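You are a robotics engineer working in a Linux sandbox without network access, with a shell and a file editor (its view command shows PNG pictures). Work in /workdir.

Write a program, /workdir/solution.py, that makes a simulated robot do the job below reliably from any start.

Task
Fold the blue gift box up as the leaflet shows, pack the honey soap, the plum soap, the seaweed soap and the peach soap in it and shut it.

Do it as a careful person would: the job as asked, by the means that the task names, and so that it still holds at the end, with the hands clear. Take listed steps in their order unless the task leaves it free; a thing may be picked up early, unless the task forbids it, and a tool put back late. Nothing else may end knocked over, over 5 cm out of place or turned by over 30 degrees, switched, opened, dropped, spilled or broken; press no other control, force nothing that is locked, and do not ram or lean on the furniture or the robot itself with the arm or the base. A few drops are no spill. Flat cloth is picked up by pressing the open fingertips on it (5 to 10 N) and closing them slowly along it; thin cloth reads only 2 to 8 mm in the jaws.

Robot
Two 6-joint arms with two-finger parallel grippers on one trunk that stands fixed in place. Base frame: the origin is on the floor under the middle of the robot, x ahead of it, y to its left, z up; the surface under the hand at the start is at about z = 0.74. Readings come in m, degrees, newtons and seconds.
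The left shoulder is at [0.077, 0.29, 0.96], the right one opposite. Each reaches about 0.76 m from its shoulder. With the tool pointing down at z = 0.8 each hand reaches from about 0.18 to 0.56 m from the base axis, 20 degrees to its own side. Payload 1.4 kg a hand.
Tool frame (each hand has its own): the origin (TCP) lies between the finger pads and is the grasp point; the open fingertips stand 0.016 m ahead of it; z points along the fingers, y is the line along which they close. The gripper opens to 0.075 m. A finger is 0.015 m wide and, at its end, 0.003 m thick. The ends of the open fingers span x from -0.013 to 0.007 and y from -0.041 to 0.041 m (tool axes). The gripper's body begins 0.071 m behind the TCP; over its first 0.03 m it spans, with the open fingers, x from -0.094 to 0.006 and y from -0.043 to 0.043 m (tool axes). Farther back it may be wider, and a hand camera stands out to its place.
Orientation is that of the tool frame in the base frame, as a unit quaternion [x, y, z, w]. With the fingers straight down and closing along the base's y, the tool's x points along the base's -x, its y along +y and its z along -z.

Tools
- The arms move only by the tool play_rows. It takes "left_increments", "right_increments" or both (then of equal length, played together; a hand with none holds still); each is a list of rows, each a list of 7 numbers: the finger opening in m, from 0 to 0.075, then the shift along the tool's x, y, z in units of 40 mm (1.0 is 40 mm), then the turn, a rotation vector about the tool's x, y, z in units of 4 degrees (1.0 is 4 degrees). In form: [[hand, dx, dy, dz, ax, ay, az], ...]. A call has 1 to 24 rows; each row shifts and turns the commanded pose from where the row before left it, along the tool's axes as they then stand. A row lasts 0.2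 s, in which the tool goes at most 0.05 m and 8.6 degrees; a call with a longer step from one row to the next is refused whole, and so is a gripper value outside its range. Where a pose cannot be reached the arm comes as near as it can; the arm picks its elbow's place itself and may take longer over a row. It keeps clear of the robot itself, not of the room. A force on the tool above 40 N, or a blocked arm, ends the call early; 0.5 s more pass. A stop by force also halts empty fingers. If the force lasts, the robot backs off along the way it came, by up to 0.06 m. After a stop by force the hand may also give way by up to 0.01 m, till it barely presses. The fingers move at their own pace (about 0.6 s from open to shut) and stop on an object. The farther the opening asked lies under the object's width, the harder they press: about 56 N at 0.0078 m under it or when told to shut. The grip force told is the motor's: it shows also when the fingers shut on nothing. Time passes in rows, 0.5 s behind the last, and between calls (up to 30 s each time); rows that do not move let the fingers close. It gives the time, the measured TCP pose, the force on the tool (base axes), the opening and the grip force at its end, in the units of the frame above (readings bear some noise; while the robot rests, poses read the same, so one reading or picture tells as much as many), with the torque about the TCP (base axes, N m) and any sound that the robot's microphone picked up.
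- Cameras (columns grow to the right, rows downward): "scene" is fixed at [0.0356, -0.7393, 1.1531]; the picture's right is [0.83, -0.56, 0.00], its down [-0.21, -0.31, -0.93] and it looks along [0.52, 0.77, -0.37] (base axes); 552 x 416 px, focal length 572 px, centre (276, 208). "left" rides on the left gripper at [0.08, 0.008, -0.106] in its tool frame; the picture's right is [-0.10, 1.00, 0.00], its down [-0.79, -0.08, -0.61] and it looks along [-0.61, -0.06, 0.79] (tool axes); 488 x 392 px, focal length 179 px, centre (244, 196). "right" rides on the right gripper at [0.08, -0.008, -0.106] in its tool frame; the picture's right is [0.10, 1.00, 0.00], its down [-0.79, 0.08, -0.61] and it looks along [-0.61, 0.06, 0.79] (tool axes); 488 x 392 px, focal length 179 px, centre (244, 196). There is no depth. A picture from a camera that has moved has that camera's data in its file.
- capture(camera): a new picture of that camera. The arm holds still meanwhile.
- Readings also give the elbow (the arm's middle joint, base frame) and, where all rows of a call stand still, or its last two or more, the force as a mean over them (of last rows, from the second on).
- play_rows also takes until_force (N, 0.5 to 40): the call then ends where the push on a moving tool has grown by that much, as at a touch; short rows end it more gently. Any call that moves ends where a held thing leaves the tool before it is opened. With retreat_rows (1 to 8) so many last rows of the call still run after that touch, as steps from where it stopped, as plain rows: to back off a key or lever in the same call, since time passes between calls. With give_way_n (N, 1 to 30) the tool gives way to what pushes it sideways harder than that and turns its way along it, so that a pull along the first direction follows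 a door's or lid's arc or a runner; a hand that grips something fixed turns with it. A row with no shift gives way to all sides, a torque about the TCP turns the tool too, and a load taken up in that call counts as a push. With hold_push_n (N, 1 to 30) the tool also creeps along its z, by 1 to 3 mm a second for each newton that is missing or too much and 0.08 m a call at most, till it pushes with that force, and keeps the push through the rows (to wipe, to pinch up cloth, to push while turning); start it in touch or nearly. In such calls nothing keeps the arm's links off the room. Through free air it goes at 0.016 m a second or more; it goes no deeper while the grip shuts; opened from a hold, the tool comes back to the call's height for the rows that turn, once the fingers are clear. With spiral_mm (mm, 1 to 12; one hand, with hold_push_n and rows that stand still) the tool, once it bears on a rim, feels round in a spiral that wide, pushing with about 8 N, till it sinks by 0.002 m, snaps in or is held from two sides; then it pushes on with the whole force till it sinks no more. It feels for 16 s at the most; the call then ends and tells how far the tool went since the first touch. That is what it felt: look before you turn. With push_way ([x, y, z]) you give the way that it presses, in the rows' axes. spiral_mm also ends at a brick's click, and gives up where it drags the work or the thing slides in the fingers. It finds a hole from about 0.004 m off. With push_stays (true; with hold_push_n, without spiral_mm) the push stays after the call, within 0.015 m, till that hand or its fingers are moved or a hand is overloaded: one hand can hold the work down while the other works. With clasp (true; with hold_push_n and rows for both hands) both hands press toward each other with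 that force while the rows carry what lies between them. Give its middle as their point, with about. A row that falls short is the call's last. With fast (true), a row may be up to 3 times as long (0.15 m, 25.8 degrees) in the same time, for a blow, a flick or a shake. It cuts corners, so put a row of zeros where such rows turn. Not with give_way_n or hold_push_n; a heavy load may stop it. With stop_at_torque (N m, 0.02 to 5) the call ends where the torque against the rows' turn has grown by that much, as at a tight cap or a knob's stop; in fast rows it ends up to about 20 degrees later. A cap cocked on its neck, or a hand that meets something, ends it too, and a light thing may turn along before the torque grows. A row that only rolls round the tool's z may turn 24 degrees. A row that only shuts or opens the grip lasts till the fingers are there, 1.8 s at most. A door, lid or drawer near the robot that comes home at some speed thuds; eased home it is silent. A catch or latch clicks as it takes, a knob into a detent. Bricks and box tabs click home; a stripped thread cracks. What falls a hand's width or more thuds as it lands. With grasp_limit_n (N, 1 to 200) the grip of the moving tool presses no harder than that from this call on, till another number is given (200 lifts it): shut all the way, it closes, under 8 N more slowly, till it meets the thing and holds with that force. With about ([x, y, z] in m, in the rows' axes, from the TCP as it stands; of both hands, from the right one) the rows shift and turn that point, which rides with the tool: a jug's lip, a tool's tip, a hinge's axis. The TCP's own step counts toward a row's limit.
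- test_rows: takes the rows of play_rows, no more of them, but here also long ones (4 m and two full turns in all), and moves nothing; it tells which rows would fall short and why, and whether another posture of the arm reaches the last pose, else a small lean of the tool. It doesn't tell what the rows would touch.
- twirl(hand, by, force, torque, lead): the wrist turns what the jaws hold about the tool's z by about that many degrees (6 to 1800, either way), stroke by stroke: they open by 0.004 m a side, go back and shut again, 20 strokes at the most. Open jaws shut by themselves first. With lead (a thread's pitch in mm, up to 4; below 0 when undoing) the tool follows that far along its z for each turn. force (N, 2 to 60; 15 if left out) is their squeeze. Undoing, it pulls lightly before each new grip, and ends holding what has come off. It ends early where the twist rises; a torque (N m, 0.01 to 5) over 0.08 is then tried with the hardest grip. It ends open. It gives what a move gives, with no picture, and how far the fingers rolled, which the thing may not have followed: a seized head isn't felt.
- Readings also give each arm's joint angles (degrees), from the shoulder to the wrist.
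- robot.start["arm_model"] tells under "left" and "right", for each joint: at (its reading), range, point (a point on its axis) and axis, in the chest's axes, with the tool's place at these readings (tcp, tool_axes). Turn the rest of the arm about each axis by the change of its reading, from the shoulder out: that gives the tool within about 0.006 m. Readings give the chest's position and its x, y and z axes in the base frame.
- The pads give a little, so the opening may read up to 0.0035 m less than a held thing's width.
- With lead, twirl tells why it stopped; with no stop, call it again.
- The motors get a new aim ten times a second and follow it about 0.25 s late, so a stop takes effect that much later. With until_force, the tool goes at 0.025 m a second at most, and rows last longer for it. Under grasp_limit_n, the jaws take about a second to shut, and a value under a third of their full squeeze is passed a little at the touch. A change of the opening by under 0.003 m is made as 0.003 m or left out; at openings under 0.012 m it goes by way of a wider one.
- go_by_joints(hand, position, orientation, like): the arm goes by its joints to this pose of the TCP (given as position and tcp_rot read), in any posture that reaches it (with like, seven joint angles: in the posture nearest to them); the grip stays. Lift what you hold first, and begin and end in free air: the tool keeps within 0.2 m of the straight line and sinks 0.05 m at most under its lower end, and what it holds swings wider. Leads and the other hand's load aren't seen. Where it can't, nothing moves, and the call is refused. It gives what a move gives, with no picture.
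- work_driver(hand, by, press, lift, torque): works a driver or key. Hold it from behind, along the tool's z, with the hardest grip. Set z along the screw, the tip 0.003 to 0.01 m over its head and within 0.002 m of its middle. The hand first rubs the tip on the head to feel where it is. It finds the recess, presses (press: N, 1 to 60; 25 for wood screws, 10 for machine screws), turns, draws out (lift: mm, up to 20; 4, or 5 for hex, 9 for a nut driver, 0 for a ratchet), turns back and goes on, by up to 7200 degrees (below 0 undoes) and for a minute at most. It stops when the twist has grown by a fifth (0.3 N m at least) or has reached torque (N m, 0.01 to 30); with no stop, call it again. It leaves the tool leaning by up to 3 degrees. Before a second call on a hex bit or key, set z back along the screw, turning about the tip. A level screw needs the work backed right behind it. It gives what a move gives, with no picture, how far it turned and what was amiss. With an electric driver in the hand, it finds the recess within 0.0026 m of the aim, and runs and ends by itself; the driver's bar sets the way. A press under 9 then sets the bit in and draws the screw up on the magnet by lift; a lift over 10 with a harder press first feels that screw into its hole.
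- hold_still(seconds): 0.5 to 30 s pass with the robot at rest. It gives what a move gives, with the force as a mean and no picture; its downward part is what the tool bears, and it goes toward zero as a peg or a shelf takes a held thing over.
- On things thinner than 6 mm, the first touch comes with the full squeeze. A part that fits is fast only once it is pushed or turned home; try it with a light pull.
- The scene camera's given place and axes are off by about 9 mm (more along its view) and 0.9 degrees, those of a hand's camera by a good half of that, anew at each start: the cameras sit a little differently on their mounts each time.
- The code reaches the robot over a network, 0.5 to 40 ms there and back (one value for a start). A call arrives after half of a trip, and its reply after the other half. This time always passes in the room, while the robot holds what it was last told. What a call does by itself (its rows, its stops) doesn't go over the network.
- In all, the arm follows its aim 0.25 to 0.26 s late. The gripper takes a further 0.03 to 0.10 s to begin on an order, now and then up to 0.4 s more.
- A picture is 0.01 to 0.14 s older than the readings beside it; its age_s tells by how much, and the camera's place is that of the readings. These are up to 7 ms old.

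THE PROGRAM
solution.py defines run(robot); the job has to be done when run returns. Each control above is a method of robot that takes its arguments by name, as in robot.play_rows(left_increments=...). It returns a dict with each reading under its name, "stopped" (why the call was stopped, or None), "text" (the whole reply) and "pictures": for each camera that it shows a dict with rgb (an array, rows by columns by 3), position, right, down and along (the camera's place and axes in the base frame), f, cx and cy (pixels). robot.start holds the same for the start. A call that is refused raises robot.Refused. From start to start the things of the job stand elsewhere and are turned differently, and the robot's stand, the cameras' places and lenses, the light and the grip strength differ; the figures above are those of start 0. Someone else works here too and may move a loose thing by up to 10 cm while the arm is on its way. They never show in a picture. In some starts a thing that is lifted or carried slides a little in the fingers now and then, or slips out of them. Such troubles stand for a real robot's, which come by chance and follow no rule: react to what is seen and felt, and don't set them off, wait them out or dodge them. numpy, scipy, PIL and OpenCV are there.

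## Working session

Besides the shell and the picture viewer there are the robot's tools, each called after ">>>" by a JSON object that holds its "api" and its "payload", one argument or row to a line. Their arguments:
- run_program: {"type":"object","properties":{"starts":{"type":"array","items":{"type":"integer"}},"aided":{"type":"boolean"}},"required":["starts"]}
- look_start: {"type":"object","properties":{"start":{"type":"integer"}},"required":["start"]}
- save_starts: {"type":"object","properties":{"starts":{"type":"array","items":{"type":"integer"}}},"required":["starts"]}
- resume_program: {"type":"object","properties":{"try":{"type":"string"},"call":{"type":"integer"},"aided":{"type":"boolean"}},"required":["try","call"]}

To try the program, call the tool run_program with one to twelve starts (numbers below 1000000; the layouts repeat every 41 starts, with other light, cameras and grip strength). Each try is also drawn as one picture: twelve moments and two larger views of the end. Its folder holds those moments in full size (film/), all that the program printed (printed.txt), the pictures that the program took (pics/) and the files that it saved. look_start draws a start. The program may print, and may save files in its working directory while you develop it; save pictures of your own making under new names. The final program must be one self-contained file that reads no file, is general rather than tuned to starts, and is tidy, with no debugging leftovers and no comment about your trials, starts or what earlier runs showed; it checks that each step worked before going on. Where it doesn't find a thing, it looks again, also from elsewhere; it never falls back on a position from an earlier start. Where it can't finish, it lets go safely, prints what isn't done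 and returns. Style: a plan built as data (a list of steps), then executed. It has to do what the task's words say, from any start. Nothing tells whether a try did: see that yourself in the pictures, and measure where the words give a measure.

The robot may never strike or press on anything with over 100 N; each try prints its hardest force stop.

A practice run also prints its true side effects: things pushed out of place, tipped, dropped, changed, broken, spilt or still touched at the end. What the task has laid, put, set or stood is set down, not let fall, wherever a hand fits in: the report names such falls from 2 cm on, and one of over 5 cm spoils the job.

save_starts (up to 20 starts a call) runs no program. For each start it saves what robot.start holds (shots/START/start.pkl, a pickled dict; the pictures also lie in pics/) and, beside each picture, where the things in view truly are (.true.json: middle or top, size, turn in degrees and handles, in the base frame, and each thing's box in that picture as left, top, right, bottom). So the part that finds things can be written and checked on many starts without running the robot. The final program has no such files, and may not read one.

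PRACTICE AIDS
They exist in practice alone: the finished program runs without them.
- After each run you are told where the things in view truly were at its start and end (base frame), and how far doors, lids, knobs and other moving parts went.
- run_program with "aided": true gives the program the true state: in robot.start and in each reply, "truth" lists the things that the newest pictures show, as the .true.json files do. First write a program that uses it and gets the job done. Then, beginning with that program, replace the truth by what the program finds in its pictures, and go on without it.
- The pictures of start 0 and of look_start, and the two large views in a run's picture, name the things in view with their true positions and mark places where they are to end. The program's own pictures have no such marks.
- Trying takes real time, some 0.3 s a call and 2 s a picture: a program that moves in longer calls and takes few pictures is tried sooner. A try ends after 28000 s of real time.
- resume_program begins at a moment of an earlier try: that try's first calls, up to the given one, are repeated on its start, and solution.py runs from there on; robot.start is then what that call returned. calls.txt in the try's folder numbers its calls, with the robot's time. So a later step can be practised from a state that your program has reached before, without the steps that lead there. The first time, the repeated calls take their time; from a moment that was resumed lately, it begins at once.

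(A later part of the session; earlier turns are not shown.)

```bash
cd /workdir && cat dev/devtail.py dev/mk.py dev/dry.py dev/opt.py dev/sheet.py dev/log; ls; ls tries 2>/dev/null | tail -5; dev/log 30 | sed -E 's/(bw|fw|lbe|lfe|liw|low|lwt|rbe|rfe|riw|row|rwt)=[-0-9]+ //g'
```

```text
# ---------------------------------------------------------------- development only
import builtins, pickle, base64, traceback
np.set_printoptions(precision=4, suppress=True, linewidth=200)
_LOG = open('log.txt', 'w')
def print(*a, **k): builtins.print(*a, file=_LOG, flush=True)
class Proxy:
    def __init__(s, r, n): s._r = r; s.n = n; s.start = r.start; s.Refused = r.Refused; s.T = {}; s.note(r.start)
    def note(s, rep):
        for t in rep.get('truth', []) or []: s.T[t['name'].replace('blue gift ', '').replace('box ', '')] = t
        for l in rep['text'].split('\n'):
            if not l.startswith(('t:', 'left_', 'right_', 'chest', 'taken', 'left joints allow', 'right joints allow', 'every row')): print('   NOTE', s.n, l[:150])
    def __getattr__(s, k):
        def call(**a):
            rep = getattr(s._r, k)(**a); s.n += 1; s.note(rep); return rep
        return call
def show(job, h, tag=''):
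    g = job.rig; w = g.way[h]
    print(' t%.0f' % g.last['t'], tag, h[0], (job.local(w.p) * 1000).round(), 'err', ((g.point(h) - w.p) * 1000).round(), 'F', g.push(h).round(1), 'g%.1f' % (g.opening(h) * 1000))
def angles(job, tag='', cams=('scene',)):
    for c in cams: job.rig.robot.capture(camera=c)
    T = job.rig.robot.T; short = lambda k: ''.join(w[0] for w in k.split())
    print('  #%d' % job.rig.robot.n, tag, ' '.join('%s=%.0f' % (short(k), t['now']) for k, t in sorted(T.items()) if 'now' in t and abs(t['now']) > 1), T['box']['centre'], T['box']['yaw'], T['box']['tilt'] or '')
def plain(o):
    if isinstance(o, Way): return ('Way', plain(vars(o)))
    if isinstance(o, dict): return {k: plain(v) for k, v in o.items()}
    if isinstance(o, np.ndarray): return ('arr', o.tolist())
    if isinstance(o, (list, tuple)): return (type(o).__name__, [plain(v) for v in o])
    if isinstance(o, np.generic): return o.item()
    return o
def unplain(o):
    if isinstance(o, dict): return {k: unplain(v) for k, v in o.items()}
    if isinstance(o, tuple): return Way(**unplain(o[1])) if o[0] == 'Way' else np.array(o[1]) if o[0] == 'arr' else {'list': list, 'tuple': tuple}[o[0]](unplain(v) for v in o[1])
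    return o
def run(robot):
    st = unplain(pickle.loads(base64.b64decode(STATE))) if STATE else None
    r = Proxy(robot, st['n'] if st else 0)
    if st: r.start = {**st['last'], 'arm_model': st['model'], 'pictures': {}}; r.T = st['T']
    job = Job(r); g = job.rig; states = {}; first = 0
    if st: g.told, g.way, g.q = st['rig']; vars(job).update(st['job']); first = st['k']
    for k, (name, action, *args) in enumerate(PLAN):
        if k < first: continue
        if k >= STOP: break
        keep = {a: b for a, b in g.last.items() if a not in ('pictures', 'truth', 'arm_model')}
        states[k] = plain(dict(n=r.n, k=k, last=keep, model=r.start['arm_model'], T=r.T, rig=(g.told, g.way, g.q), job={a: b for a, b in vars(job).items() if a not in ('rig', 'shots')}))
        pickle.dump(states, open('states.pkl', 'wb'))
        print('STEP', k, name, '#%d' % r.n)
        try: action(job, *args)
        except Exception as e:
            print('FAILED', repr(e)); print(''.join(traceback.format_exc().splitlines(True)[1:-1]) if not isinstance(e, Trouble) else [(f.name, f.line[:70]) for f in traceback.extract_tb(e.__traceback__)[1:-1]][:2]); angles(job, 'end', ('scene', 'left', 'right')); return
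    else: k += 1
    keep = {a: b for a, b in g.last.items() if a not in ('pictures', 'truth', 'arm_model')}
    states[k] = plain(dict(n=r.n, k=k, last=keep, model=r.start['arm_model'], T=r.T, rig=(g.told, g.way, g.q), job={a: b for a, b in vars(job).items() if a not in ('rig', 'shots')}))
    pickle.dump(states, open('states.pkl', 'wb'))
"""mk.py [try step] [stop=N]: builds the development solution.py"""
import sys, glob, pickle, base64, os
a = [x for x in sys.argv[1:] if '=' not in x]; kw = dict(x.split('=') for x in sys.argv[1:] if '=' in x)
state = ''
if a:
    d = sorted(glob.glob('/workdir/runs/*'))[-1] if a[0] == 'last' else sorted(glob.glob('/workdir/runs/%s*' % a[0]))[0]
    st = pickle.load(open(d + '/states.pkl', 'rb'))[int(a[1])]; state = base64.b64encode(pickle.dumps(st)).decode()
    print('resume', os.path.basename(d), 'call', st['n'])
parts = kw.get('parts', 'core,model,steps').split(',')
src = '\n'.join(open('/workdir/dev/%s.py' % p).read() for p in parts + ['devtail']) + '\nSTATE = %r\nSTOP = %s\n' % (state, kw.get('stop', 99))
compile(src, 's', 'exec'); open('/workdir/solution.py', 'w').write(src)
"""dry.py [first step] [last step] : follows the waypoints ideally and reports tight spots"""
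import sys, pickle; sys.path.insert(0, '/workdir/dev')
import numpy as np
from fitcoll import frames, gap, stack, centres
SP = np.load('/workdir/dev/spheres.npy'); SP[SP[:, 0] == 3, 4] += .006
kw = dict(x.split('=') for x in sys.argv[1:] if '=' in x); a = [int(x) for x in sys.argv[1:] if '=' not in x]
exec('\n'.join(open('/workdir/dev/%s.py' % p).read() for p in ['core', 'model', 'steps'] + ([kw['x_']] if 'x_' in kw else [])))
import cv2
def cloud(g, h):
    P = []; N = []
    for s in (1, -1):
        for d in np.linspace(0.022, .087, 8):
            for x in np.linspace(.007, -.003 - 1.045 * d, 6):
                for y in (g / 2, g / 2 + .003 + .27 * d * (1 - .5 * (.007 - x) / .1)): P.append((x, s * y, .016 - d)); N.append('finger')
    for x in np.linspace(-.094, .006, 6):
        for y in np.linspace(-.047, .047, 7):
            for z in (-.071, -.1): P.append((x, y, z)); N.append('palm')
    for x in (-.014, .014):
        for y in (-.014, .014):
            for z in (-.014, .014): P.append((.085 + x, y + .008 * SIDE[h], -.11 + z)); N.append('cam')
    for x in np.linspace(0, .08, 6): P.append((x, 0, -.105)); N.append('rod')
    return np.array(P), N
def panel_dist(P, folds):
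    out = {}
    for n, (R, t) in panel_frames(folds).items():
        L = (P - t) @ R; poly = (np.array(PANELS[n][3]) * 1000).astype(np.float32)
        d = np.array([max(0, -cv2.pointPolygonTest(poly, (float(x * 1000), float(y * 1000)), True)) for x, y in L[:, :2]]) / 1000
        out[n] = np.hypot(d, L[:, 2] - .001)
    return out
class Dry(Rig):
    def move(s, ways, **k):
        ways = {h: w if isinstance(w, list) else [w] for h, w in ways.items()}; bad = {}
        def note(key, v, lim):
            if v < lim: bad[key] = min(bad.get(key, 999), round(v))
        for k in range(max(map(len, ways.values()))):
            ends = {h: w[min(k, len(w) - 1)] for h, w in ways.items()}
            for f in (.25, .5, .75, 1):
                now = {h: s.way[h].toward(ends[h], f) if h in ends else s.way[h] for h in HANDS}; F = {}
                for h, w in now.items():
                    q, e = s.arm[h].inverse(w.p - w.R @ w.at, w.R, s.q[h])
                    if e > 1e-3: q, e = min([(q, e), s.arm[h].inverse(w.p - w.R @ w.at, w.R, s.joints(h))], key=lambda r: r[1])
                    s.q[h] = q if e < 1e-3 else s.joints(h); F[h] = stack([frames(h, q)])
                    if h not in ends: continue
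                    r = s.arm[h].range; m = np.minimum(q - r[:, 0], r[:, 1] - q)
                    note(h[0] + ' IK', -e * 1000, -1); note('%s J%d' % (h[0], m.argmin() + 1), m.min(), 10)
                    P, N = cloud(w.grip, h); P = (P - w.at) @ w.R.T + w.p; C = centres(F[h], SP)[0][SP[:, 0] < 3]
                    rad = np.r_[np.zeros(len(P)), SP[SP[:, 0] < 3, 4]]; P = np.r_[P, C]; N = N + ['wrist'] * len(C)
                    z = (P[:, 2] - rad - BOARD) * 1000; z[np.array(N) == 'finger'] += 22; note(h[0] + ' low ' + N[z.argmin()], z.min(), 25)
                    note(h[0] + ' near', (P[:, 0] - rad)[P[:, 2] < .88].min() * 1000 if (P[:, 2] < .88).any() else 999, 175)
                    for n, d in panel_dist((P - job.origin) @ job.axes, job.folds).items():
                        d = (d - rad) * 1000; i = d.argmin()
                        if panel_frames(job.folds)[n][0][2, 2] < .99: note('%s %s/%s' % (h[0], N[i], n), d[i], 8)
                note('GAP', gap(F['left'], F['right'], SP)[0] * 1000, 25)
            s.way.update(ends)
        if any('IK' in k for k in bad): bad = {k: v for k, v in bad.items() if 'IK' in k or ' J' in k}
        if 'all' not in kw: bad = {k: v for k, v in bad.items() if 'finger/' not in k}
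        if bad and a[0] <= K: f = sys._getframe(1); f = f.f_back if f.f_code.co_name == 'move' else f; print('   ', f.f_code.co_name, f.f_lineno - OFF, bad)
    clicks = property(lambda s: 2, lambda s, v: None)
    def torque(s, h): return np.zeros(3)
    def point(s, h): return s.way[h].p
    def push(s, h): return s.way[h].push
    def opening(s, h): return s.way[h].grip if h in s.way else .075
OFF = sum(open('/workdir/dev/%s.py' % p).read().count('\n') + 1 for p in ('core', 'model'))
class R: start = pickle.load(open('/workdir/shots/0/start.pkl', 'rb')); T = None
Rig = Dry
_print = print
def print(*a, **k):
    if 'stroke' not in str(a[0]): _print(*a, **k)
def show(*a, **k): pass
def angles(*a, **k): pass
job = Job(R()); job.folds.update({'lid': -8, 'right wing': 58}); job.origin = vec(float(kw.get('x', .39)), float(kw.get('y', 0)), BOARD); job.axes = rz(float(kw.get('yaw', 0))); a += [0, 99][len(a):]
for K, (name, action, *args) in enumerate(PLAN):
    if K > a[1]: break
    if K >= a[0]: print(K, name)
    action(job, *args)
import sys; sys.argv=['x','99','-1']; exec(open('/workdir/dev/dry.py').read())
import itertools
def clear(hand, w, folds, skip=(), low=.02):
    P, N = cloud(w.grip, hand); P = (P - w.at) @ w.R.T + w.p; L = (P - job.origin) @ job.axes; N = np.array(N)
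    out = {'board': (L[N != 'finger', 2].min() - low) * 1000}
    for n, (R, t) in panel_frames(folds).items():
        if n in skip or R[2, 2] > .99: continue
        Q = (L - t) @ R; poly = np.array(PANELS[n][3]); e = np.roll(poly, -1, 0) - poly
        d = Q[:, None, :2] - poly; f = np.clip((d * e).sum(-1) / (e * e).sum(-1), 0, 1)
        dist = np.linalg.norm(d - f[..., None] * e, axis=-1).min(1); cr = e[:, 0] * d[..., 1] - e[:, 1] * d[..., 0]
        dist[(cr >= 0).all(1) | (cr <= 0).all(1)] = 0
        out[n] = np.hypot(dist, Q[:, 2] - .001).min() * 1000
    k = min(out, key=out.get); return round(out[k]), k
def margin(hand, w, q0=None):
    arm = job.rig.arm[hand]; q, e = arm.inverse(w.p - w.R @ w.at, w.R, job.rig.joints(hand) if q0 is None else q0)
    if e > 1e-3: return -99, q
    r = arm.range; return np.minimum(q - r[:, 0], r[:, 1] - q).min(), q
def near(hand, w, q):
    P, N = cloud(w.grip, hand); P = (P - w.at) @ w.R.T + w.p; C = centres(stack([frames(hand, q)]), SP)[0][SP[:, 0] < 3]
    rad = np.r_[np.zeros(len(P)), SP[SP[:, 0] < 3, 4]]; P = np.r_[P, C]
    return (P[:, 0] - rad)[P[:, 2] < .88].min() * 1000 if (P[:, 2] < .88).any() else 999
def armgap(hand, q, other_q):
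    F = {hand: stack([frames(hand, q)]), OTHER[hand]: stack([frames(OTHER[hand], other_q)])}
    return gap(F['left'], F['right'], SP)[0] * 1000
def clear_body(hand, w, folds, skip=(), dmin=.02):
    """clearance of everything farther than dmin from the tip to all panels, also the pushed one"""
    return clear(hand, w, folds, skip)
def dp(knots, grid, score, cost=.08, cap=18):
    grid = np.array(grid, float); S = np.array([[min(cap, score(a, g)) for g in grid] for a in knots])
    D = np.linalg.norm((grid[:, None] - grid[None]) * np.array([1, 1, .6]), axis=2); D = cost * D ** 2 / 20
    pen = lambda s: (cap - s) ** 2 / 10
    V = pen(S[0]); back = []
    for s in S[1:]:
        T = V[None] + D; back.append(T.argmin(1)); V = T.min(1) + pen(s)
    i = V.argmin(); path = [i]
    for b in back[::-1]: i = b[i]; path.append(i)
    for a, i, s in zip(knots, path[::-1], S): print(a, grid[i], round(s[i], 1))
import sys,glob,os
from PIL import Image, ImageDraw
import numpy as np
# usage: sheet.py run|last pattern[,pattern] cols scale [crop] 
r=sys.argv[1]
r=sorted(glob.glob('/workdir/runs/*'))[-1] if r=='last' else sorted(glob.glob(f'/workdir/runs/{r}*'))[0]
fs=[]
for p in sys.argv[2].split(','):
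    sl=None
    if '@' in p: p,sl=p.split('@')
    f=sorted(glob.glob(f'{r}/pics/*{p}*.png'),key=lambda x:int(os.path.basename(x).split('_')[0]))
    if sl: f=eval(f'f[{sl}]'); f=[f] if isinstance(f,str) else f
    fs+=f
cols=int(sys.argv[3]); sc=float(sys.argv[4])
crop=eval(sys.argv[5]) if len(sys.argv)>5 else None
ims=[]
for f in fs:
    m=Image.open(f).convert('RGB')
    if crop: m=m.crop(crop)
    m=Image.fromarray((255*(np.array(m)/255.)**0.75).astype('uint8'))
    m=m.resize((int(m.width*sc),int(m.height*sc)),Image.LANCZOS); ImageDraw.Draw(m).text((3,3),os.path.basename(f)[:-4],fill=(255,0,0)); ims.append(m)
w=max(m.width for m in ims);h=max(m.height for m in ims)
W=Image.new('RGB',(w*cols,h*((len(ims)+cols-1)//cols)))
for i,m in enumerate(ims): W.paste(m,(w*(i%cols),h*(i//cols)))
W.save('/workdir/v/a.png'); print(W.size,len(ims))
#!/bin/bash
cd /workdir; for d in $(ls -d runs/* | tail -${1:-1}); do [ -n "$1" ] && echo "== $d"; cat $d/log.txt; done
dev
pics
runs
shots
solution.py
start0
tr.py
v
== runs/038_start23
STEP 6 pinch front #112
  #115 at rlw=26 [0.4, -0.012, 0.777] -90.0 29
 t224  r [-70. -66.  79.] err [3. 1. 4.] F [ 1.   0.5 -1.8] g1.1
  #117 shut rlw=26 [0.4, -0.012, 0.777] -90.0 29
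 t230  r [-79. -66.  33.] err [-3. -1. -2.] F [ 1.2 -0.  -3.1] g1.1
  #120 up rlw=26 [0.393, -0.015, 0.75] -91.0 
  #124 done rlw=26 [0.393, -0.015, 0.75] -91.0 
STEP 7 flatten back #124
   NOTE 126 the left forearm leant on something, up to 4 N
 t247  r [ 37. -72.  52.] err [ 2. -2. -1.] F [-1.9  0.8 -0.9] g0.0
  #127 110 l=-3 rlw=28 [0.395, -0.014, 0.75] -89.0 
 t248  r [ 13. -72.  29.] err [14. -1.  8.] F [-3.3  1.5 -4.9] g0.0
  #130 146 llw=-4 l=-11 rlw=28 [0.395, -0.014, 0.75] -89.0 
 t250  r [ 84. -72.  48.] err [-1.  1.  5.] F [ 0.1  0.3 -1. ] g0.0
  #132 rel llw=-1 l=3 rlw=28 [0.395, -0.014, 0.75] -89.0 
STEP 8 fold front #134
  #135  llw=-1 rlw=28 [0.394, -0.014, 0.75] -90.0 
 t267  r [-17. -50.  24.] err [ 3. -5. -2.] F [ 0.4  0.3 -1.1] g0.0
  #141 149 llw=-1 rlw=28 [0.385, -0.014, 0.75] -95.0 
  #143 rel llw=-1 rlw=28 [0.385, -0.014, 0.75] -95.0 
STEP 9 ear #144
  #145  llw=-1 rlw=28 [0.385, -0.014, 0.75] -95.0 
 t275  r [-63. -70.  31.] err [-1. -0.  0.] F [-0.1  0.7 -1.1] g0.0
  #149 135 llw=-1 rlw=28 [0.385, -0.014, 0.75] -95.0 
  #152 rel llw=-1 rlw=28 [0.385, -0.014, 0.75] -95.0 
STEP 10 ear #152
  #153  llw=-1 rlw=28 [0.385, -0.014, 0.75] -95.0 
 t287  r [ 46. -70.  31.] err [ 1. -3.  1.] F [ 1.4  1.7 -1.9] g0.0
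  #157 135 llw=-1 rlw=58 [0.385, -0.014, 0.75] -95.0 
  #160 rel llw=-1 rlw=58 [0.386, -0.014, 0.75] -95.0 
STEP 11 roll #160
 t298  r [  0. -96.  42.] err [-0. -2. -1.] F [ 0.4  2.4 -0.5] g0.0
  #164 up llw=-1 rlw=58 [0.386, -0.014, 0.75] -95.0 
 t300  r [  0. -97.  40.] err [1. 3. 3.] F [ 0.3  1.1 -0.6] g61.4
  #167 open llw=-1 rlw=58 [0.386, -0.014, 0.75] -95.0 
 t303  r [  0. -97.  34.] err [ 3. 13. 10.] F [ 1.2  0.5 -3.2] g50.3
  #170 98 llw=-1 rlw=58 [0.386, -0.014, 0.75] -95.0 
 t306  r [  0. -97.  26.] err [ 7. 30. 14.] F [ 1.4 -2.  -3.8] g31.1
  #173 140 llw=-1 rlw=58 [0.386, -0.014, 0.75] -95.0 
< truncated lines 254-1094 >
...11 [0.39, -0.019, 0.75] -94.0 
 t430  l [-36.  93.  64.] err [-9.  5. -8.] F [  1.   -5.6 -22.6] g52.2
  #282 24 l=-10 rlw=-11 [0.39, -0.019, 0.75] -94.0 
 t434  l [-36.  93.  64.] err [-12.   3. -13.] F [ -2.2   0.4 -16.9] g32.9
  #287 14 l=-10 rlw=-11 [0.387, -0.025, 0.752] -95.0 2
 t436  l [-36.  93.  64.] err [-12.   5. -14.] F [ -2.2   1.6 -17.6] g20.4
  #290 6 l=-10 rlw=-11 [0.392, -0.027, 0.75] -92.0 
 t438  l [-36.  93.  64.] err [-11.   4. -12.] F [ -0.9   2.5 -18.6] g12.6
  #293 0 l=-10 rlw=-11 [0.398, -0.025, 0.75] -87.0 
 t441  l [-36.  93.  64.] err [-11.   6. -13.] F [ -1.2   1.3 -19.3] g23.7
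  #296 open l=-10 rlw=-11 [0.399, -0.022, 0.757] -87.0 5
 t444  l [-36.  93.  64.] err [-11.   5. -12.] F [ -1.    1.4 -19.3] g12.2
  #299 shut l=-10 rlw=-11 [0.4, -0.022, 0.75] -87.0 
 t447  l [-36.  93.  64.] err [-12.   7. -14.] F [ -1.3   1.5 -21.7] g24.4
  #302 open l=-10 rlw=-11 [0.4, -0.02, 0.757] -87.0 4
 t450  l [-36.  93.  64.] err [-13.   7. -13.] F [ -0.6   1.1 -23.1] g11.8
  #305 shut l=-10 rlw=-11 [0.401, -0.02, 0.751] -87.0 1
 t454  l [-36.  93.  64.] err [-13.   6. -15.] F [ -2.4   2.1 -22.8] g24.1
  #308 open l=-10 rlw=-11 [0.4, -0.018, 0.75] -87.0 
 t456  l [-36.  93.  64.] err [-13.  10. -15.] F [ -1.6   1.2 -24.7] g12.9
  #311 shut l=-10 rlw=-11 [0.4, -0.018, 0.75] -87.0 1
 t458  l [-36.  93.  64.] err [-10.   6. -10.] F [  0.    0.7 -11.7] g10.0
  #314 hold l=-10 rlw=-11 [0.398, -0.019, 0.75] -88.0 1
STEP 26 release #314
  #318 away l=-10 rlw=-10 [0.37, -0.005, 0.778] -87.0 17
STEP 27 park #318
STEP 28 park #319
STEP 29 pack #320
  #321  l=-10 rlw=-12 [0.265, 0.158, 0.87] -130.0 34
   score 18.51
  #323 over l=-10 rlw=-12 [0.265, 0.158, 0.869] -130.0 34
 t474  r [ 457. -179.    4.] err [2. 2. 3.] F [ 0.1 -0.3 -1.1] g53.6
   NOTE 326 the right forearm leant on something, up to 27 N
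   NOTE 326 stops so far: 1
   NOTE 326 stopped in row 23 (right hand): the arm was blocked; the commanded pose is now the measured one
FAILED Trouble('a move ended early: stopped in row 23 (right hand): the arm was blocked; the commanded pose is now the measured one')
[('pack', 'job.move(hand, [take.but(0.08 * UP, grip=0), put.but(0.085 * UP)], ste'), ('move', 'self.rig.move({hand: ways}, **options)')]
  #329 end llw=-1 l=22 rlw=-8 tf=35 [0.215, 0.218, 0.859] -133.0 42
== runs/065_start23
STEP 22 seat #240
  #241  l=-8 rlw=-11 [0.389, -0.012, 0.75] -92.0 
 t393  r [-26. -94.  64.] err [-4.  0.  2.] F [  4.9   3.5 -10.5] g52.2
  #244 on l=-8 rlw=-11 [0.389, -0.012, 0.75] -92.0 
 t396  r [-26. -94.  64.] err [-7.  3. -4.] F [  0.7   1.7 -22. ] g34.8
  #247 crack l=-8 rlw=-11 [0.389, -0.012, 0.75] -92.0 
 t401  r [-26. -94.  69.] err [1. 2. 1.] F [-0.4 -0.6  0.4] g5.9
  #250 light l=-8 rlw=-11 [0.389, -0.012, 0.75] -92.0 
   ridge [-0.026   0.0916  0.064 ]
 t403  r [-26. -92.  64.] err [-5. -2. -5.] F [ -0.3  -0.7 -17.8] g14.1
  #253 press l=-8 rlw=-11 [0.389, -0.013, 0.75] -92.0 
 t405  r [-26. -92.  64.] err [-4.  1. -5.] F [ -0.5  -1.4 -16.7] g5.9
  #256 shut l=-8 rlw=-11 [0.389, -0.013, 0.75] -92.0 
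 t407  r [-26. -92.  64.] err [-2. -1. -2.] F [ 0.7 -0.3 -2.6] g14.1
  #259 open l=-8 rlw=-11 [0.389, -0.013, 0.75] -92.0 
 t410  r [-26. -92.  64.] err [-7. -4. -7.] F [ -0.4  -0.6 -21.3] g14.1
  #262 press l=-8 rlw=-11 [0.389, -0.013, 0.75] -92.0 
 t411  r [-26. -92.  64.] err [-7. -0. -7.] F [ -0.4  -1.5 -20.5] g5.9
  #265 shut l=-8 rlw=-11 [0.389, -0.013, 0.75] -92.0 
 t414  r [-26. -92.  64.] err [-3. -1. -3.] F [ 0.3 -0.3 -2.2] g14.1
  #268 open l=-8 rlw=-11 [0.389, -0.013, 0.75] -92.0 
 t416  r [-26. -92.  64.] err [-8. -4. -8.] F [ -0.1  -0.9 -25.4] g14.1
  #271 press l=-8 rlw=-11 [0.389, -0.013, 0.75] -92.0 
 t418  r [-26. -92.  64.] err [-7. -1. -7.] F [ -0.6  -1.5 -24.5] g5.9
  #274 shut l=-8 rlw=-11 [0.389, -0.013, 0.75] -92.0 
 t420  r [-26. -92.  64.] err [-2. -2. -3.] F [ 0.1 -0.3 -1.8] g14.4
  #277 open l=-8 rlw=-11 [0.389, -0.013, 0.75] -92.0 
 t423  r [-26. -92.  64.] err [-8. -4. -8.] F [ -0.6  -1.  -24.8] g14.4
  #280 press l=-8 rlw=-11 [0.389, -0.013, 0.75] -92.0 
 t425  r [-26. -92.  64.] err [-7. -1. -8.] F [ -0.6  -1.5 -24.5] g5.9
  #283 shut l=-10 rlw=-11 [0.389, -0.013, 0.75] -92.0 
   NOTE 284 heard: click, click
 t428  r [-26. -92.  64.] err [-2. -3. -4.] F [-0.4  0.2 -1.3] g13.7
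  #286 open l=-10 rlw=-11 [0.389, -0.013, 0.75] -92.0 
 t430  r [-26. -92.  64.] err [-3. -0. -5.] F [ -1.1  -0.9 -10.6] g5.9
  #289 hold l=-10 rlw=-11 [0.389, -0.013, 0.75] -92.0 
STEP 23 go #289
STEP 24 roll #291
  #292  l=-10 rlw=-11 [0.389, -0.013, 0.75] -92.0 
 t442  l [-12.  99.  44.] err [0. 0. 0.] F [-0.4 -1.2  0. ] g0.0
  #296 up l=-10 rlw=-11 [0.392, -0.018, 0.75] -93.0 
 t444  l [-12.  98.  44.] err [ 0. -1. -1.] F [-0.4  0.2  0.7] g59.9
  #299 open l=-10 rlw=-11 [0.392, -0.018, 0.75] -93.0 
 t449  l [ 3. 98. 28.] err [-9. -3. -3.] F [ 1.  -0.3 -2.4] g48.1
  #302 112 l=-10 rlw=-11 [0.392, -0.018, 0.75] -93.0 
STEP 25 seat #302
  #303  l=-10 rlw=-11 [0.392, -0.018, 0.75] -93.0 
 t451  l [-26.  93.  64.] err [-7.  4. -7.] F [ 1.2 -1.6 -4.6] g52.2
  #306 on l=-10 rlw=-11 [0.392, -0.018, 0.75] -93.0 
 t454  l [-26.  93.  64.] err [ -9.   2. -11.] F [ -2.1  -0.7 -18. ] g31.4
  #309 crack l=-10 rlw=-11 [0.392, -0.018, 0.75] -93.0 
 t458  l [-26.  93.  69.] err [-3.  3. -1.] F [ 1.3 -0.8 -1.4] g5.6
  #312 light l=-10 rlw=-11 [0.392, -0.018, 0.75] -93.0 
   ridge [-0.026   0.0959  0.064 ]
 t460  l [-26.  96.  64.] err [-10.   6. -11.] F [ -0.9   0.7 -16. ] g13.7
  #315 press l=-10 rlw=-11 [0.392, -0.018, 0.75] -93.0 
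 t462  l [-26.  96.  64.] err [ -9.   2. -11.] F [ -1.4   1.7 -14.6] g5.9
  #318 shut l=-10 rlw=-11 [0.392, -0.018, 0.75] -93.0 
   NOTE 319 heard: click, click
 t464  l [-26.  96.  64.] err [ -8.   4. -11.] F [-1.2  0.9  2. ] g13.7
  #321 open l=-10 rlw=-11 [0.392, -0.018, 0.75] -93.0 
 t466  l [-26.  96.  64.] err [ -9.   3. -11.] F [-1.6  1.4 -8.4] g5.9
  #324 hold l=-10 rlw=-11 [0.392, -0.018, 0.75] -93.0 
STEP 26 release #324
  #328 away l=-10 rlw=-11 [0.392, -0.018, 0.75] -93.0 
STEP 27 release #328
  #332 away l=-10 rlw=-11 [0.393, -0.016, 0.75] -93.0 
STEP 28 park #332
STEP 29 park #333
STEP 30 pack #334
  #335  l=-10 rlw=-11 [0.393, -0.016, 0.75] -93.0 
   score 18.14
  #337 over l=-10 rlw=-11 [0.393, -0.016, 0.75] -93.0 
 t485  r [ 120. -251.    4.] err [1. 1. 0.] F [ 0.  -0.1 -0.2] g53.6
  #342 hover l=-8 rlw=-5 [0.3, 0.048, 0.75] -125.0 6
 t490  r [146. -49.  91.] err [ 1. -1. -4.] F [-0.2  0.3  1.6] g53.6
 t492  r [146. -49.   6.] err [-2.  1. -1.] F [ 0.1 -0.3 -1.4] g53.6
   NOTE 344 heard: thud
  #346 put l=-8 rlw=-5 [0.348, 0.095, 0.057] -60.0 87
   soap [ -49. -174.    9.] 176.0
STEP 31 pack #347
  #348  l=-8 rlw=-5 [0.348, 0.095, 0.057] -60.0 87
   score 18.09
  #350 over l=-8 rlw=-5 [0.348, 0.095, 0.057] -60.0 87
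 t505  l [334. 122.   4.] err [-1. -1.  1.] F [-0.1  0.1 -0.3] g54.0
  #355 hover l=-8 rlw=-5 [0.348, 0.095, 0.057] -60.0 87
 t509  l [ 1. 60. 91.] err [-2.  0. -3.] F [-0.6  0.6  2.6] g54.0
 t512  l [ 1. 60.  6.] err [-2.  0. -0.] F [ 0.2 -0.  -2.3] g54.0
  #359 put l=-8 rlw=-5 [0.348, 0.095, 0.057] -60.0 87
   soap [-1. 54.  9.] -149.0
   NOTE 360 left hand out of reach, approached as far as the arm can: row 5 (row 5: the arm would meet the robot's body; short by 0.021 m and 7.0 degrees)
FAILED Trouble('a move ended early: out of reach')
[('pack', 'park(job, hand)'), ('park', 'job.move(hand, job.way(hand, (-0.06, 0.23, 0.13), lean(20, 10, 30)))')]
  #363 end l=-8 rlw=-5 [0.348, 0.095, 0.057] -60.0 87
== runs/066_start23
STEP 30 pack #334
  #335  l=-10 rlw=-11 [0.393, -0.016, 0.75] -93.0 
   score 18.14
  #337 over l=-10 rlw=-11 [0.393, -0.016, 0.75] -93.0 
 t485  r [ 120. -251.    4.] err [1. 1. 0.] F [ 0.  -0.1 -0.2] g53.6
  #343 hover l=-10 rlw=-11 [0.393, -0.016, 0.75] -93.0 
 t491  r [  1. -60.  86.] err [-1. -0.  0.] F [ 0.2 -0.1 -0.1] g53.6
 t494  r [  1. -60.   6.] err [-1.  1.  0.] F [ 0.2 -0.3 -2.2] g53.6
  #347 put l=-10 rlw=-11 [0.393, -0.016, 0.75] -93.0 
   soap [  3. -63.  11.] 176.0
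STEP 31 pack #348
  #349  l=-10 rlw=-11 [0.393, -0.016, 0.75] -93.0 
   score 17.76
  #351 over l=-10 rlw=-11 [0.393, -0.016, 0.75] -93.0 
 t507  l [163. 393.   4.] err [ 0. -1.  3.] F [ 0.1  0.1 -0.8] g54.0
  #356 hover l=-10 rlw=-11 [0.393, -0.016, 0.75] -93.0 
 t511  l [ 1. 60. 86.] err [-2.  2.  1.] F [ 0.2 -0.3 -0.8] g54.0
 t514  l [ 1. 60.  6.] err [ 1. -0.  5.] F [ 0.4 -0.7 -4.6] g53.6
  #360 put l=-10 rlw=-11 [0.393, -0.016, 0.75] -93.0 
   soap [ 4. 52. 11.] 177.0
STEP 32 pack #361
  #362  l=-10 rlw=-11 [0.393, -0.016, 0.75] -93.0 
   score 19.02
  #364 over l=-10 rlw=-11 [0.393, -0.016, 0.75] -93.0 
 t526  r [  -7. -310.    4.] err [2. 0. 0.] F [-0.2 -0.1 -0.2] g53.6
  #369 hover l=-10 rlw=-11 [0.393, -0.016, 0.75] -93.0 
 t530  r [  1. -20.  86.] err [ 0. -0.  0.] F [-0.  -0.2 -0. ] g53.6
 t532  r [  1. -20.   6.] err [2. 2. 3.] F [ 0.3 -0.2 -3.3] g53.6
  #373 put l=-10 rlw=-11 [0.393, -0.016, 0.75] -93.0 
   soap [  6. -24.  11.] -3.0
STEP 33 pack #374
  #375  l=-10 rlw=-11 [0.393, -0.016, 0.75] -93.0 
   score 18.18
  #377 over l=-10 rlw=-11 [0.393, -0.016, 0.75] -93.0 
 t546  l [ 82. 347.   4.] err [ 0. -1.  3.] F [-0.   0.1 -0.9] g54.0
  #383 hover l=-10 rlw=-11 [0.393, -0.016, 0.75] -93.0 
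 t553  l [ 1. 20. 86.] err [-2. -0.  0.] F [ 0.1  0.1 -0.1] g53.6
 t556  l [ 1. 20.  6.] err [ 1. -1. 15.] F [ 1.5 -1.  -8.2] g53.6
  #387 put l=-10 rlw=-11 [0.393, -0.016, 0.75] -93.0 
   soap [ 2. 12. 19.] -3.0
STEP 34 hold lid #388
  #389  l=-10 rlw=-11 [0.393, -0.016, 0.75] -93.0 
 t568  l [ 59.  70. 115.] err [-0.  0.  4.] F [ 0.1 -0.7 -1. ] g1.1
  #395 pinched l=2 rlw=-11 [0.398, -0.016, 0.75] -94.0 
 t570  l [ 42.  70. 113.] err [ 1.  2. -3.] F [ 1.2  0.4 -5.9] g1.1
  #398 held l=18 rlw=-11 [0.398, -0.016, 0.75] -94.0 
STEP 35 tuck #398
 t575  r [-14. -10. 171.] err [23.  2. 15.] F [-2.4  0.9 -4.4] g0.0
  #402 60 l=19 rlw=-11 tf=7 [0.399, -0.016, 0.75] -94.0 
 t577  r [  1. -10. 142.] err [32.  8. 39.] F [ 1.   1.8 -7.7] g0.0
  #405 118 l=20 rlw=-11 tf=8 [0.4, -0.016, 0.75] -94.0 
  #410 rel l=19 rlw=-11 tf=1 [0.397, -0.018, 0.75] -95.0 
STEP 36 free #410
  #414 free l=6 rlw=-11 tf=1 [0.392, -0.016, 0.75] -91.0 
STEP 37 wings #414
  #415  l=6 rlw=-11 tf=1 [0.392, -0.016, 0.75] -91.0 
 t590  l [ 35. 126. 118.] err [ 1.  3. -1.] F [-0.6 -0.8 -0.1] g0.0
 t590  r [  35. -126.  118.] err [ 1. -1. -2.] F [-1.2 -0.4  1.4] g0.0
  #420 15 llw=10 l=12 rlw=21 tf=1 [0.384, -0.017, 0.75] -89.0 
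 t592  l [  7. 108. 106.] err [-2.  0. -2.] F [-0.  -1.5 -0.5] g0.0
 t592  r [   7. -108.  106.] err [-1.  1. -0.] F [ 0.1  0.8 -0.3] g0.0
  #424 60 llw=51 l=14 rlw=60 tf=1 [0.384, -0.019, 0.75] -89.0 
 t593  l [  0.  87. 103.] err [ 1. -1.  4.] F [ 1.2 -2.7 -1.7] g0.0
 t593  r [  0. -87. 103.] err [1. 2. 3.] F [ 1.5  2.1 -1.4] g0.0
  #428 100 llw=48 l=10 rlw=118 tf=1 [0.372, -0.032, 0.75] -80.0 
 t595  l [-14.  87.  67.] err [ 3. -9.  8.] F [-0.3 -0.1 -0.5] g0.0
 t595  r [-14. -87.  67.] err [4. 9. 8.] F [ 0.7  0.6 -1.2] g0.0
  #432 low llw=29 l=10 rlw=65 tf=1 [0.378, -0.057, 0.75] -67.0 
 t596  l [ -7. 127.  77.] err [ 0. -2.  0.] F [-0.8  0.6  1.1] g0.0
 t596  r [  -7. -127.   77.] err [2. 2. 1.] F [-0.7 -0.7  1.1] g0.0
  #436 off llw=24 l=6 rlw=64 tf=1 [0.378, -0.057, 0.75] -67.0 
STEP 38 shut #436
  #438  llw=24 l=6 rlw=64 [0.378, -0.057, 0.75] -67.0 
 t602  r [ -9. -40. 115.] err [ 7. -0.  8.] F [-0.6  1.3 -3.9] g0.0
  #441 top llw=24 l=14 rlw=76 [0.348, -0.005, 0.75] -62.0 
 t608  l [-29.  50. 104.] err [ 7. -7. 17.] F [ 3.2 -0.5 -4.5] g0.0
  #445 tuck llw=20 l=24 rlw=67 tf=12 [0.302, -0.029, 0.762] -32.0 18
 t611  r [-24. -40.  89.] err [ 5. -1.  2.] F [-0.4  0.9 -2.4] g0.0
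 t611  l [-47.  50.  70.] err [ 23. -26.  53.] F [  4.1  -1.1 -10.7] g0.0
  #448 in llw=20 l=26 rlw=65 tf=2 [0.301, -0.032, 0.769] -32.0 24
 t614  r [-29. -40.  63.] err [ -4. -13. -16.] F [-0.4  0.4 -1.6] g0.0
  #452 home llw=-21 l=13 rlw=64 tf=2 [0.288, -0.058, 0.767] -44.0 38
 t617  r [-29. -40. 133.] err [ 1. -2. -3.] F [-0.1 -0.   1.1] g0.0
  #455 off llw=-21 l=13 rlw=64 tf=2 [0.288, -0.058, 0.767] -44.0 38
== runs/067_start23
STEP 34 hold lid #388
  #389  l=-10 rlw=-11 [0.393, -0.016, 0.75] -93.0 
 t568  l [ 59.  70. 110.] err [-0. -0.  1.] F [-0.3  0.1 -0.2] g1.1
  #395 pinched l=2 rlw=-11 [0.397, -0.016, 0.75] -93.0 
 t570  l [ 49.  70. 110.] err [ 1.  1. -4.] F [ 0.2  0.7 -6. ] g1.1
  #398 held l=12 rlw=-11 [0.397, -0.016, 0.75] -93.0 
STEP 35 wing #398
  #399  l=12 rlw=-11 [0.397, -0.016, 0.75] -93.0 
 t574  r [  18. -107.  105.] err [-1.  2.  0.] F [-0.4  0.6  0.3] g0.0
  #403 60 l=12 rlw=59 [0.397, -0.016, 0.75] -93.0 
 t576  r [ 24. -69. 110.] err [ 1. -1. -0.] F [ 1.6  1.7 -0.1] g0.0
  #406 135 l=12 rlw=153 [0.397, -0.016, 0.75] -93.0 
  #410 rel l=12 rlw=77 [0.397, -0.016, 0.75] -93.0 
STEP 36 tuck #410
 t586  r [ -9. -10. 174.] err [28.  2. 14.] F [-3.8  0.5 -3.7] g0.0
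  #414 60 l=13 rlw=77 tf=16 [0.397, -0.016, 0.75] -93.0 
 t588  r [  9. -10. 141.] err [26.  5. 25.] F [-0.3  0.4 -4.4] g0.0
  #417 118 l=13 rlw=77 tf=38 [0.397, -0.016, 0.75] -93.0 
  #422 rel l=13 rlw=77 tf=16 [0.395, -0.017, 0.75] -94.0 
STEP 37 free #422
  #426 free l=2 rlw=77 tf=16 [0.394, -0.017, 0.75] -93.0 
STEP 38 hold #426
  #427  l=2 rlw=77 tf=16 [0.394, -0.017, 0.75] -93.0 
 t604  r [-56. -54.  44.] err [ 2. -1.  1.] F [ 0.2  1.  -9.1] g1.5
STEP 39 wing #430
  #431  l=1 rlw=77 tf=16 [0.4, -0.018, 0.75] -94.0 
 t608  l [ 27. 107. 112.] err [-2.  1. -2.] F [ 0.1 -2.  -0.5] g0.0
  #435 60 llw=60 l=6 rlw=77 tf=16 [0.4, -0.018, 0.75] -94.0 
 t610  l [ 34.  69. 115.] err [1. 0. 2.] F [ 0.6 -1.3 -0.4] g0.0
  #438 135 llw=127 l=-5 rlw=77 tf=14 [0.4, -0.018, 0.75] -94.0 
  #442 rel llw=64 l=-2 rlw=77 tf=14 [0.4, -0.018, 0.75] -94.0 
STEP 40 go #442
STEP 41 shut #444
  #445  llw=64 l=-2 rlw=77 tf=14 [0.4, -0.018, 0.75] -94.0 
 t621  r [ 31. -45. 173.] err [-4. -3. -7.] F [-0.  -0.1  0.1] g0.0
  #450 on llw=64 l=-2 rlw=77 tf=14 [0.4, -0.018, 0.75] -94.0 
 t624  r [-24. -45. 142.] err [-2. -4. -7.] F [-0.1 -0.1  0.4] g0.0
  #454 30 llw=64 l=-2 rlw=77 tf=14 [0.4, -0.018, 0.75] -94.0 
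 t625  r [-46. -45. 109.] err [ 1. -4. -3.] F [-0.2 -0.3  0.5] g0.0
  #458 50 llw=64 l=-2 rlw=77 tf=14 [0.4, -0.018, 0.75] -94.0 
 t629  l [ -3.  40. 114.] err [-5.  1. -6.] F [-0.2  0.6  1.4] g0.0
  #462 top llw=64 l=-2 rlw=77 tf=16 [0.4, -0.018, 0.75] -94.0 
 t630  l [ -8.  40. 108.] err [-12.   6. -10.] F [-0.1  0.3  0.7] g0.0
 t630  r [-36. -45.  95.] err [15. -2. 12.] F [ 0.2  0.2 -0.4] g0.0
  #466 tuck llw=64 l=-2 rlw=77 tf=16 [0.4, -0.018, 0.75] -94.0 
 t632  l [-20.  40.  86.] err [-8.  4. -6.] F [ 0.2 -0.3 -0.8] g0.0
 t632  r [-47. -45.  70.] err [16. -1. 13.] F [-0.   0.  -0.2] g0.0
  #470 in llw=64 l=-2 rlw=77 tf=16 [0.4, -0.018, 0.75] -94.0 
 t636  l [-24.  40.  63.] err [-18.  23. -27.] F [-0.2  0.  -0.8] g0.0
  #475 home llw=64 l=-2 rlw=77 tf=16 [0.4, -0.018, 0.75] -94.0 
 t638  l [-24.  40. 133.] err [-1.  1. -4.] F [-0.5  0.6  1.8] g0.0
  #479 off llw=64 l=-2 rlw=77 tf=16 [0.4, -0.018, 0.75] -94.0 
```

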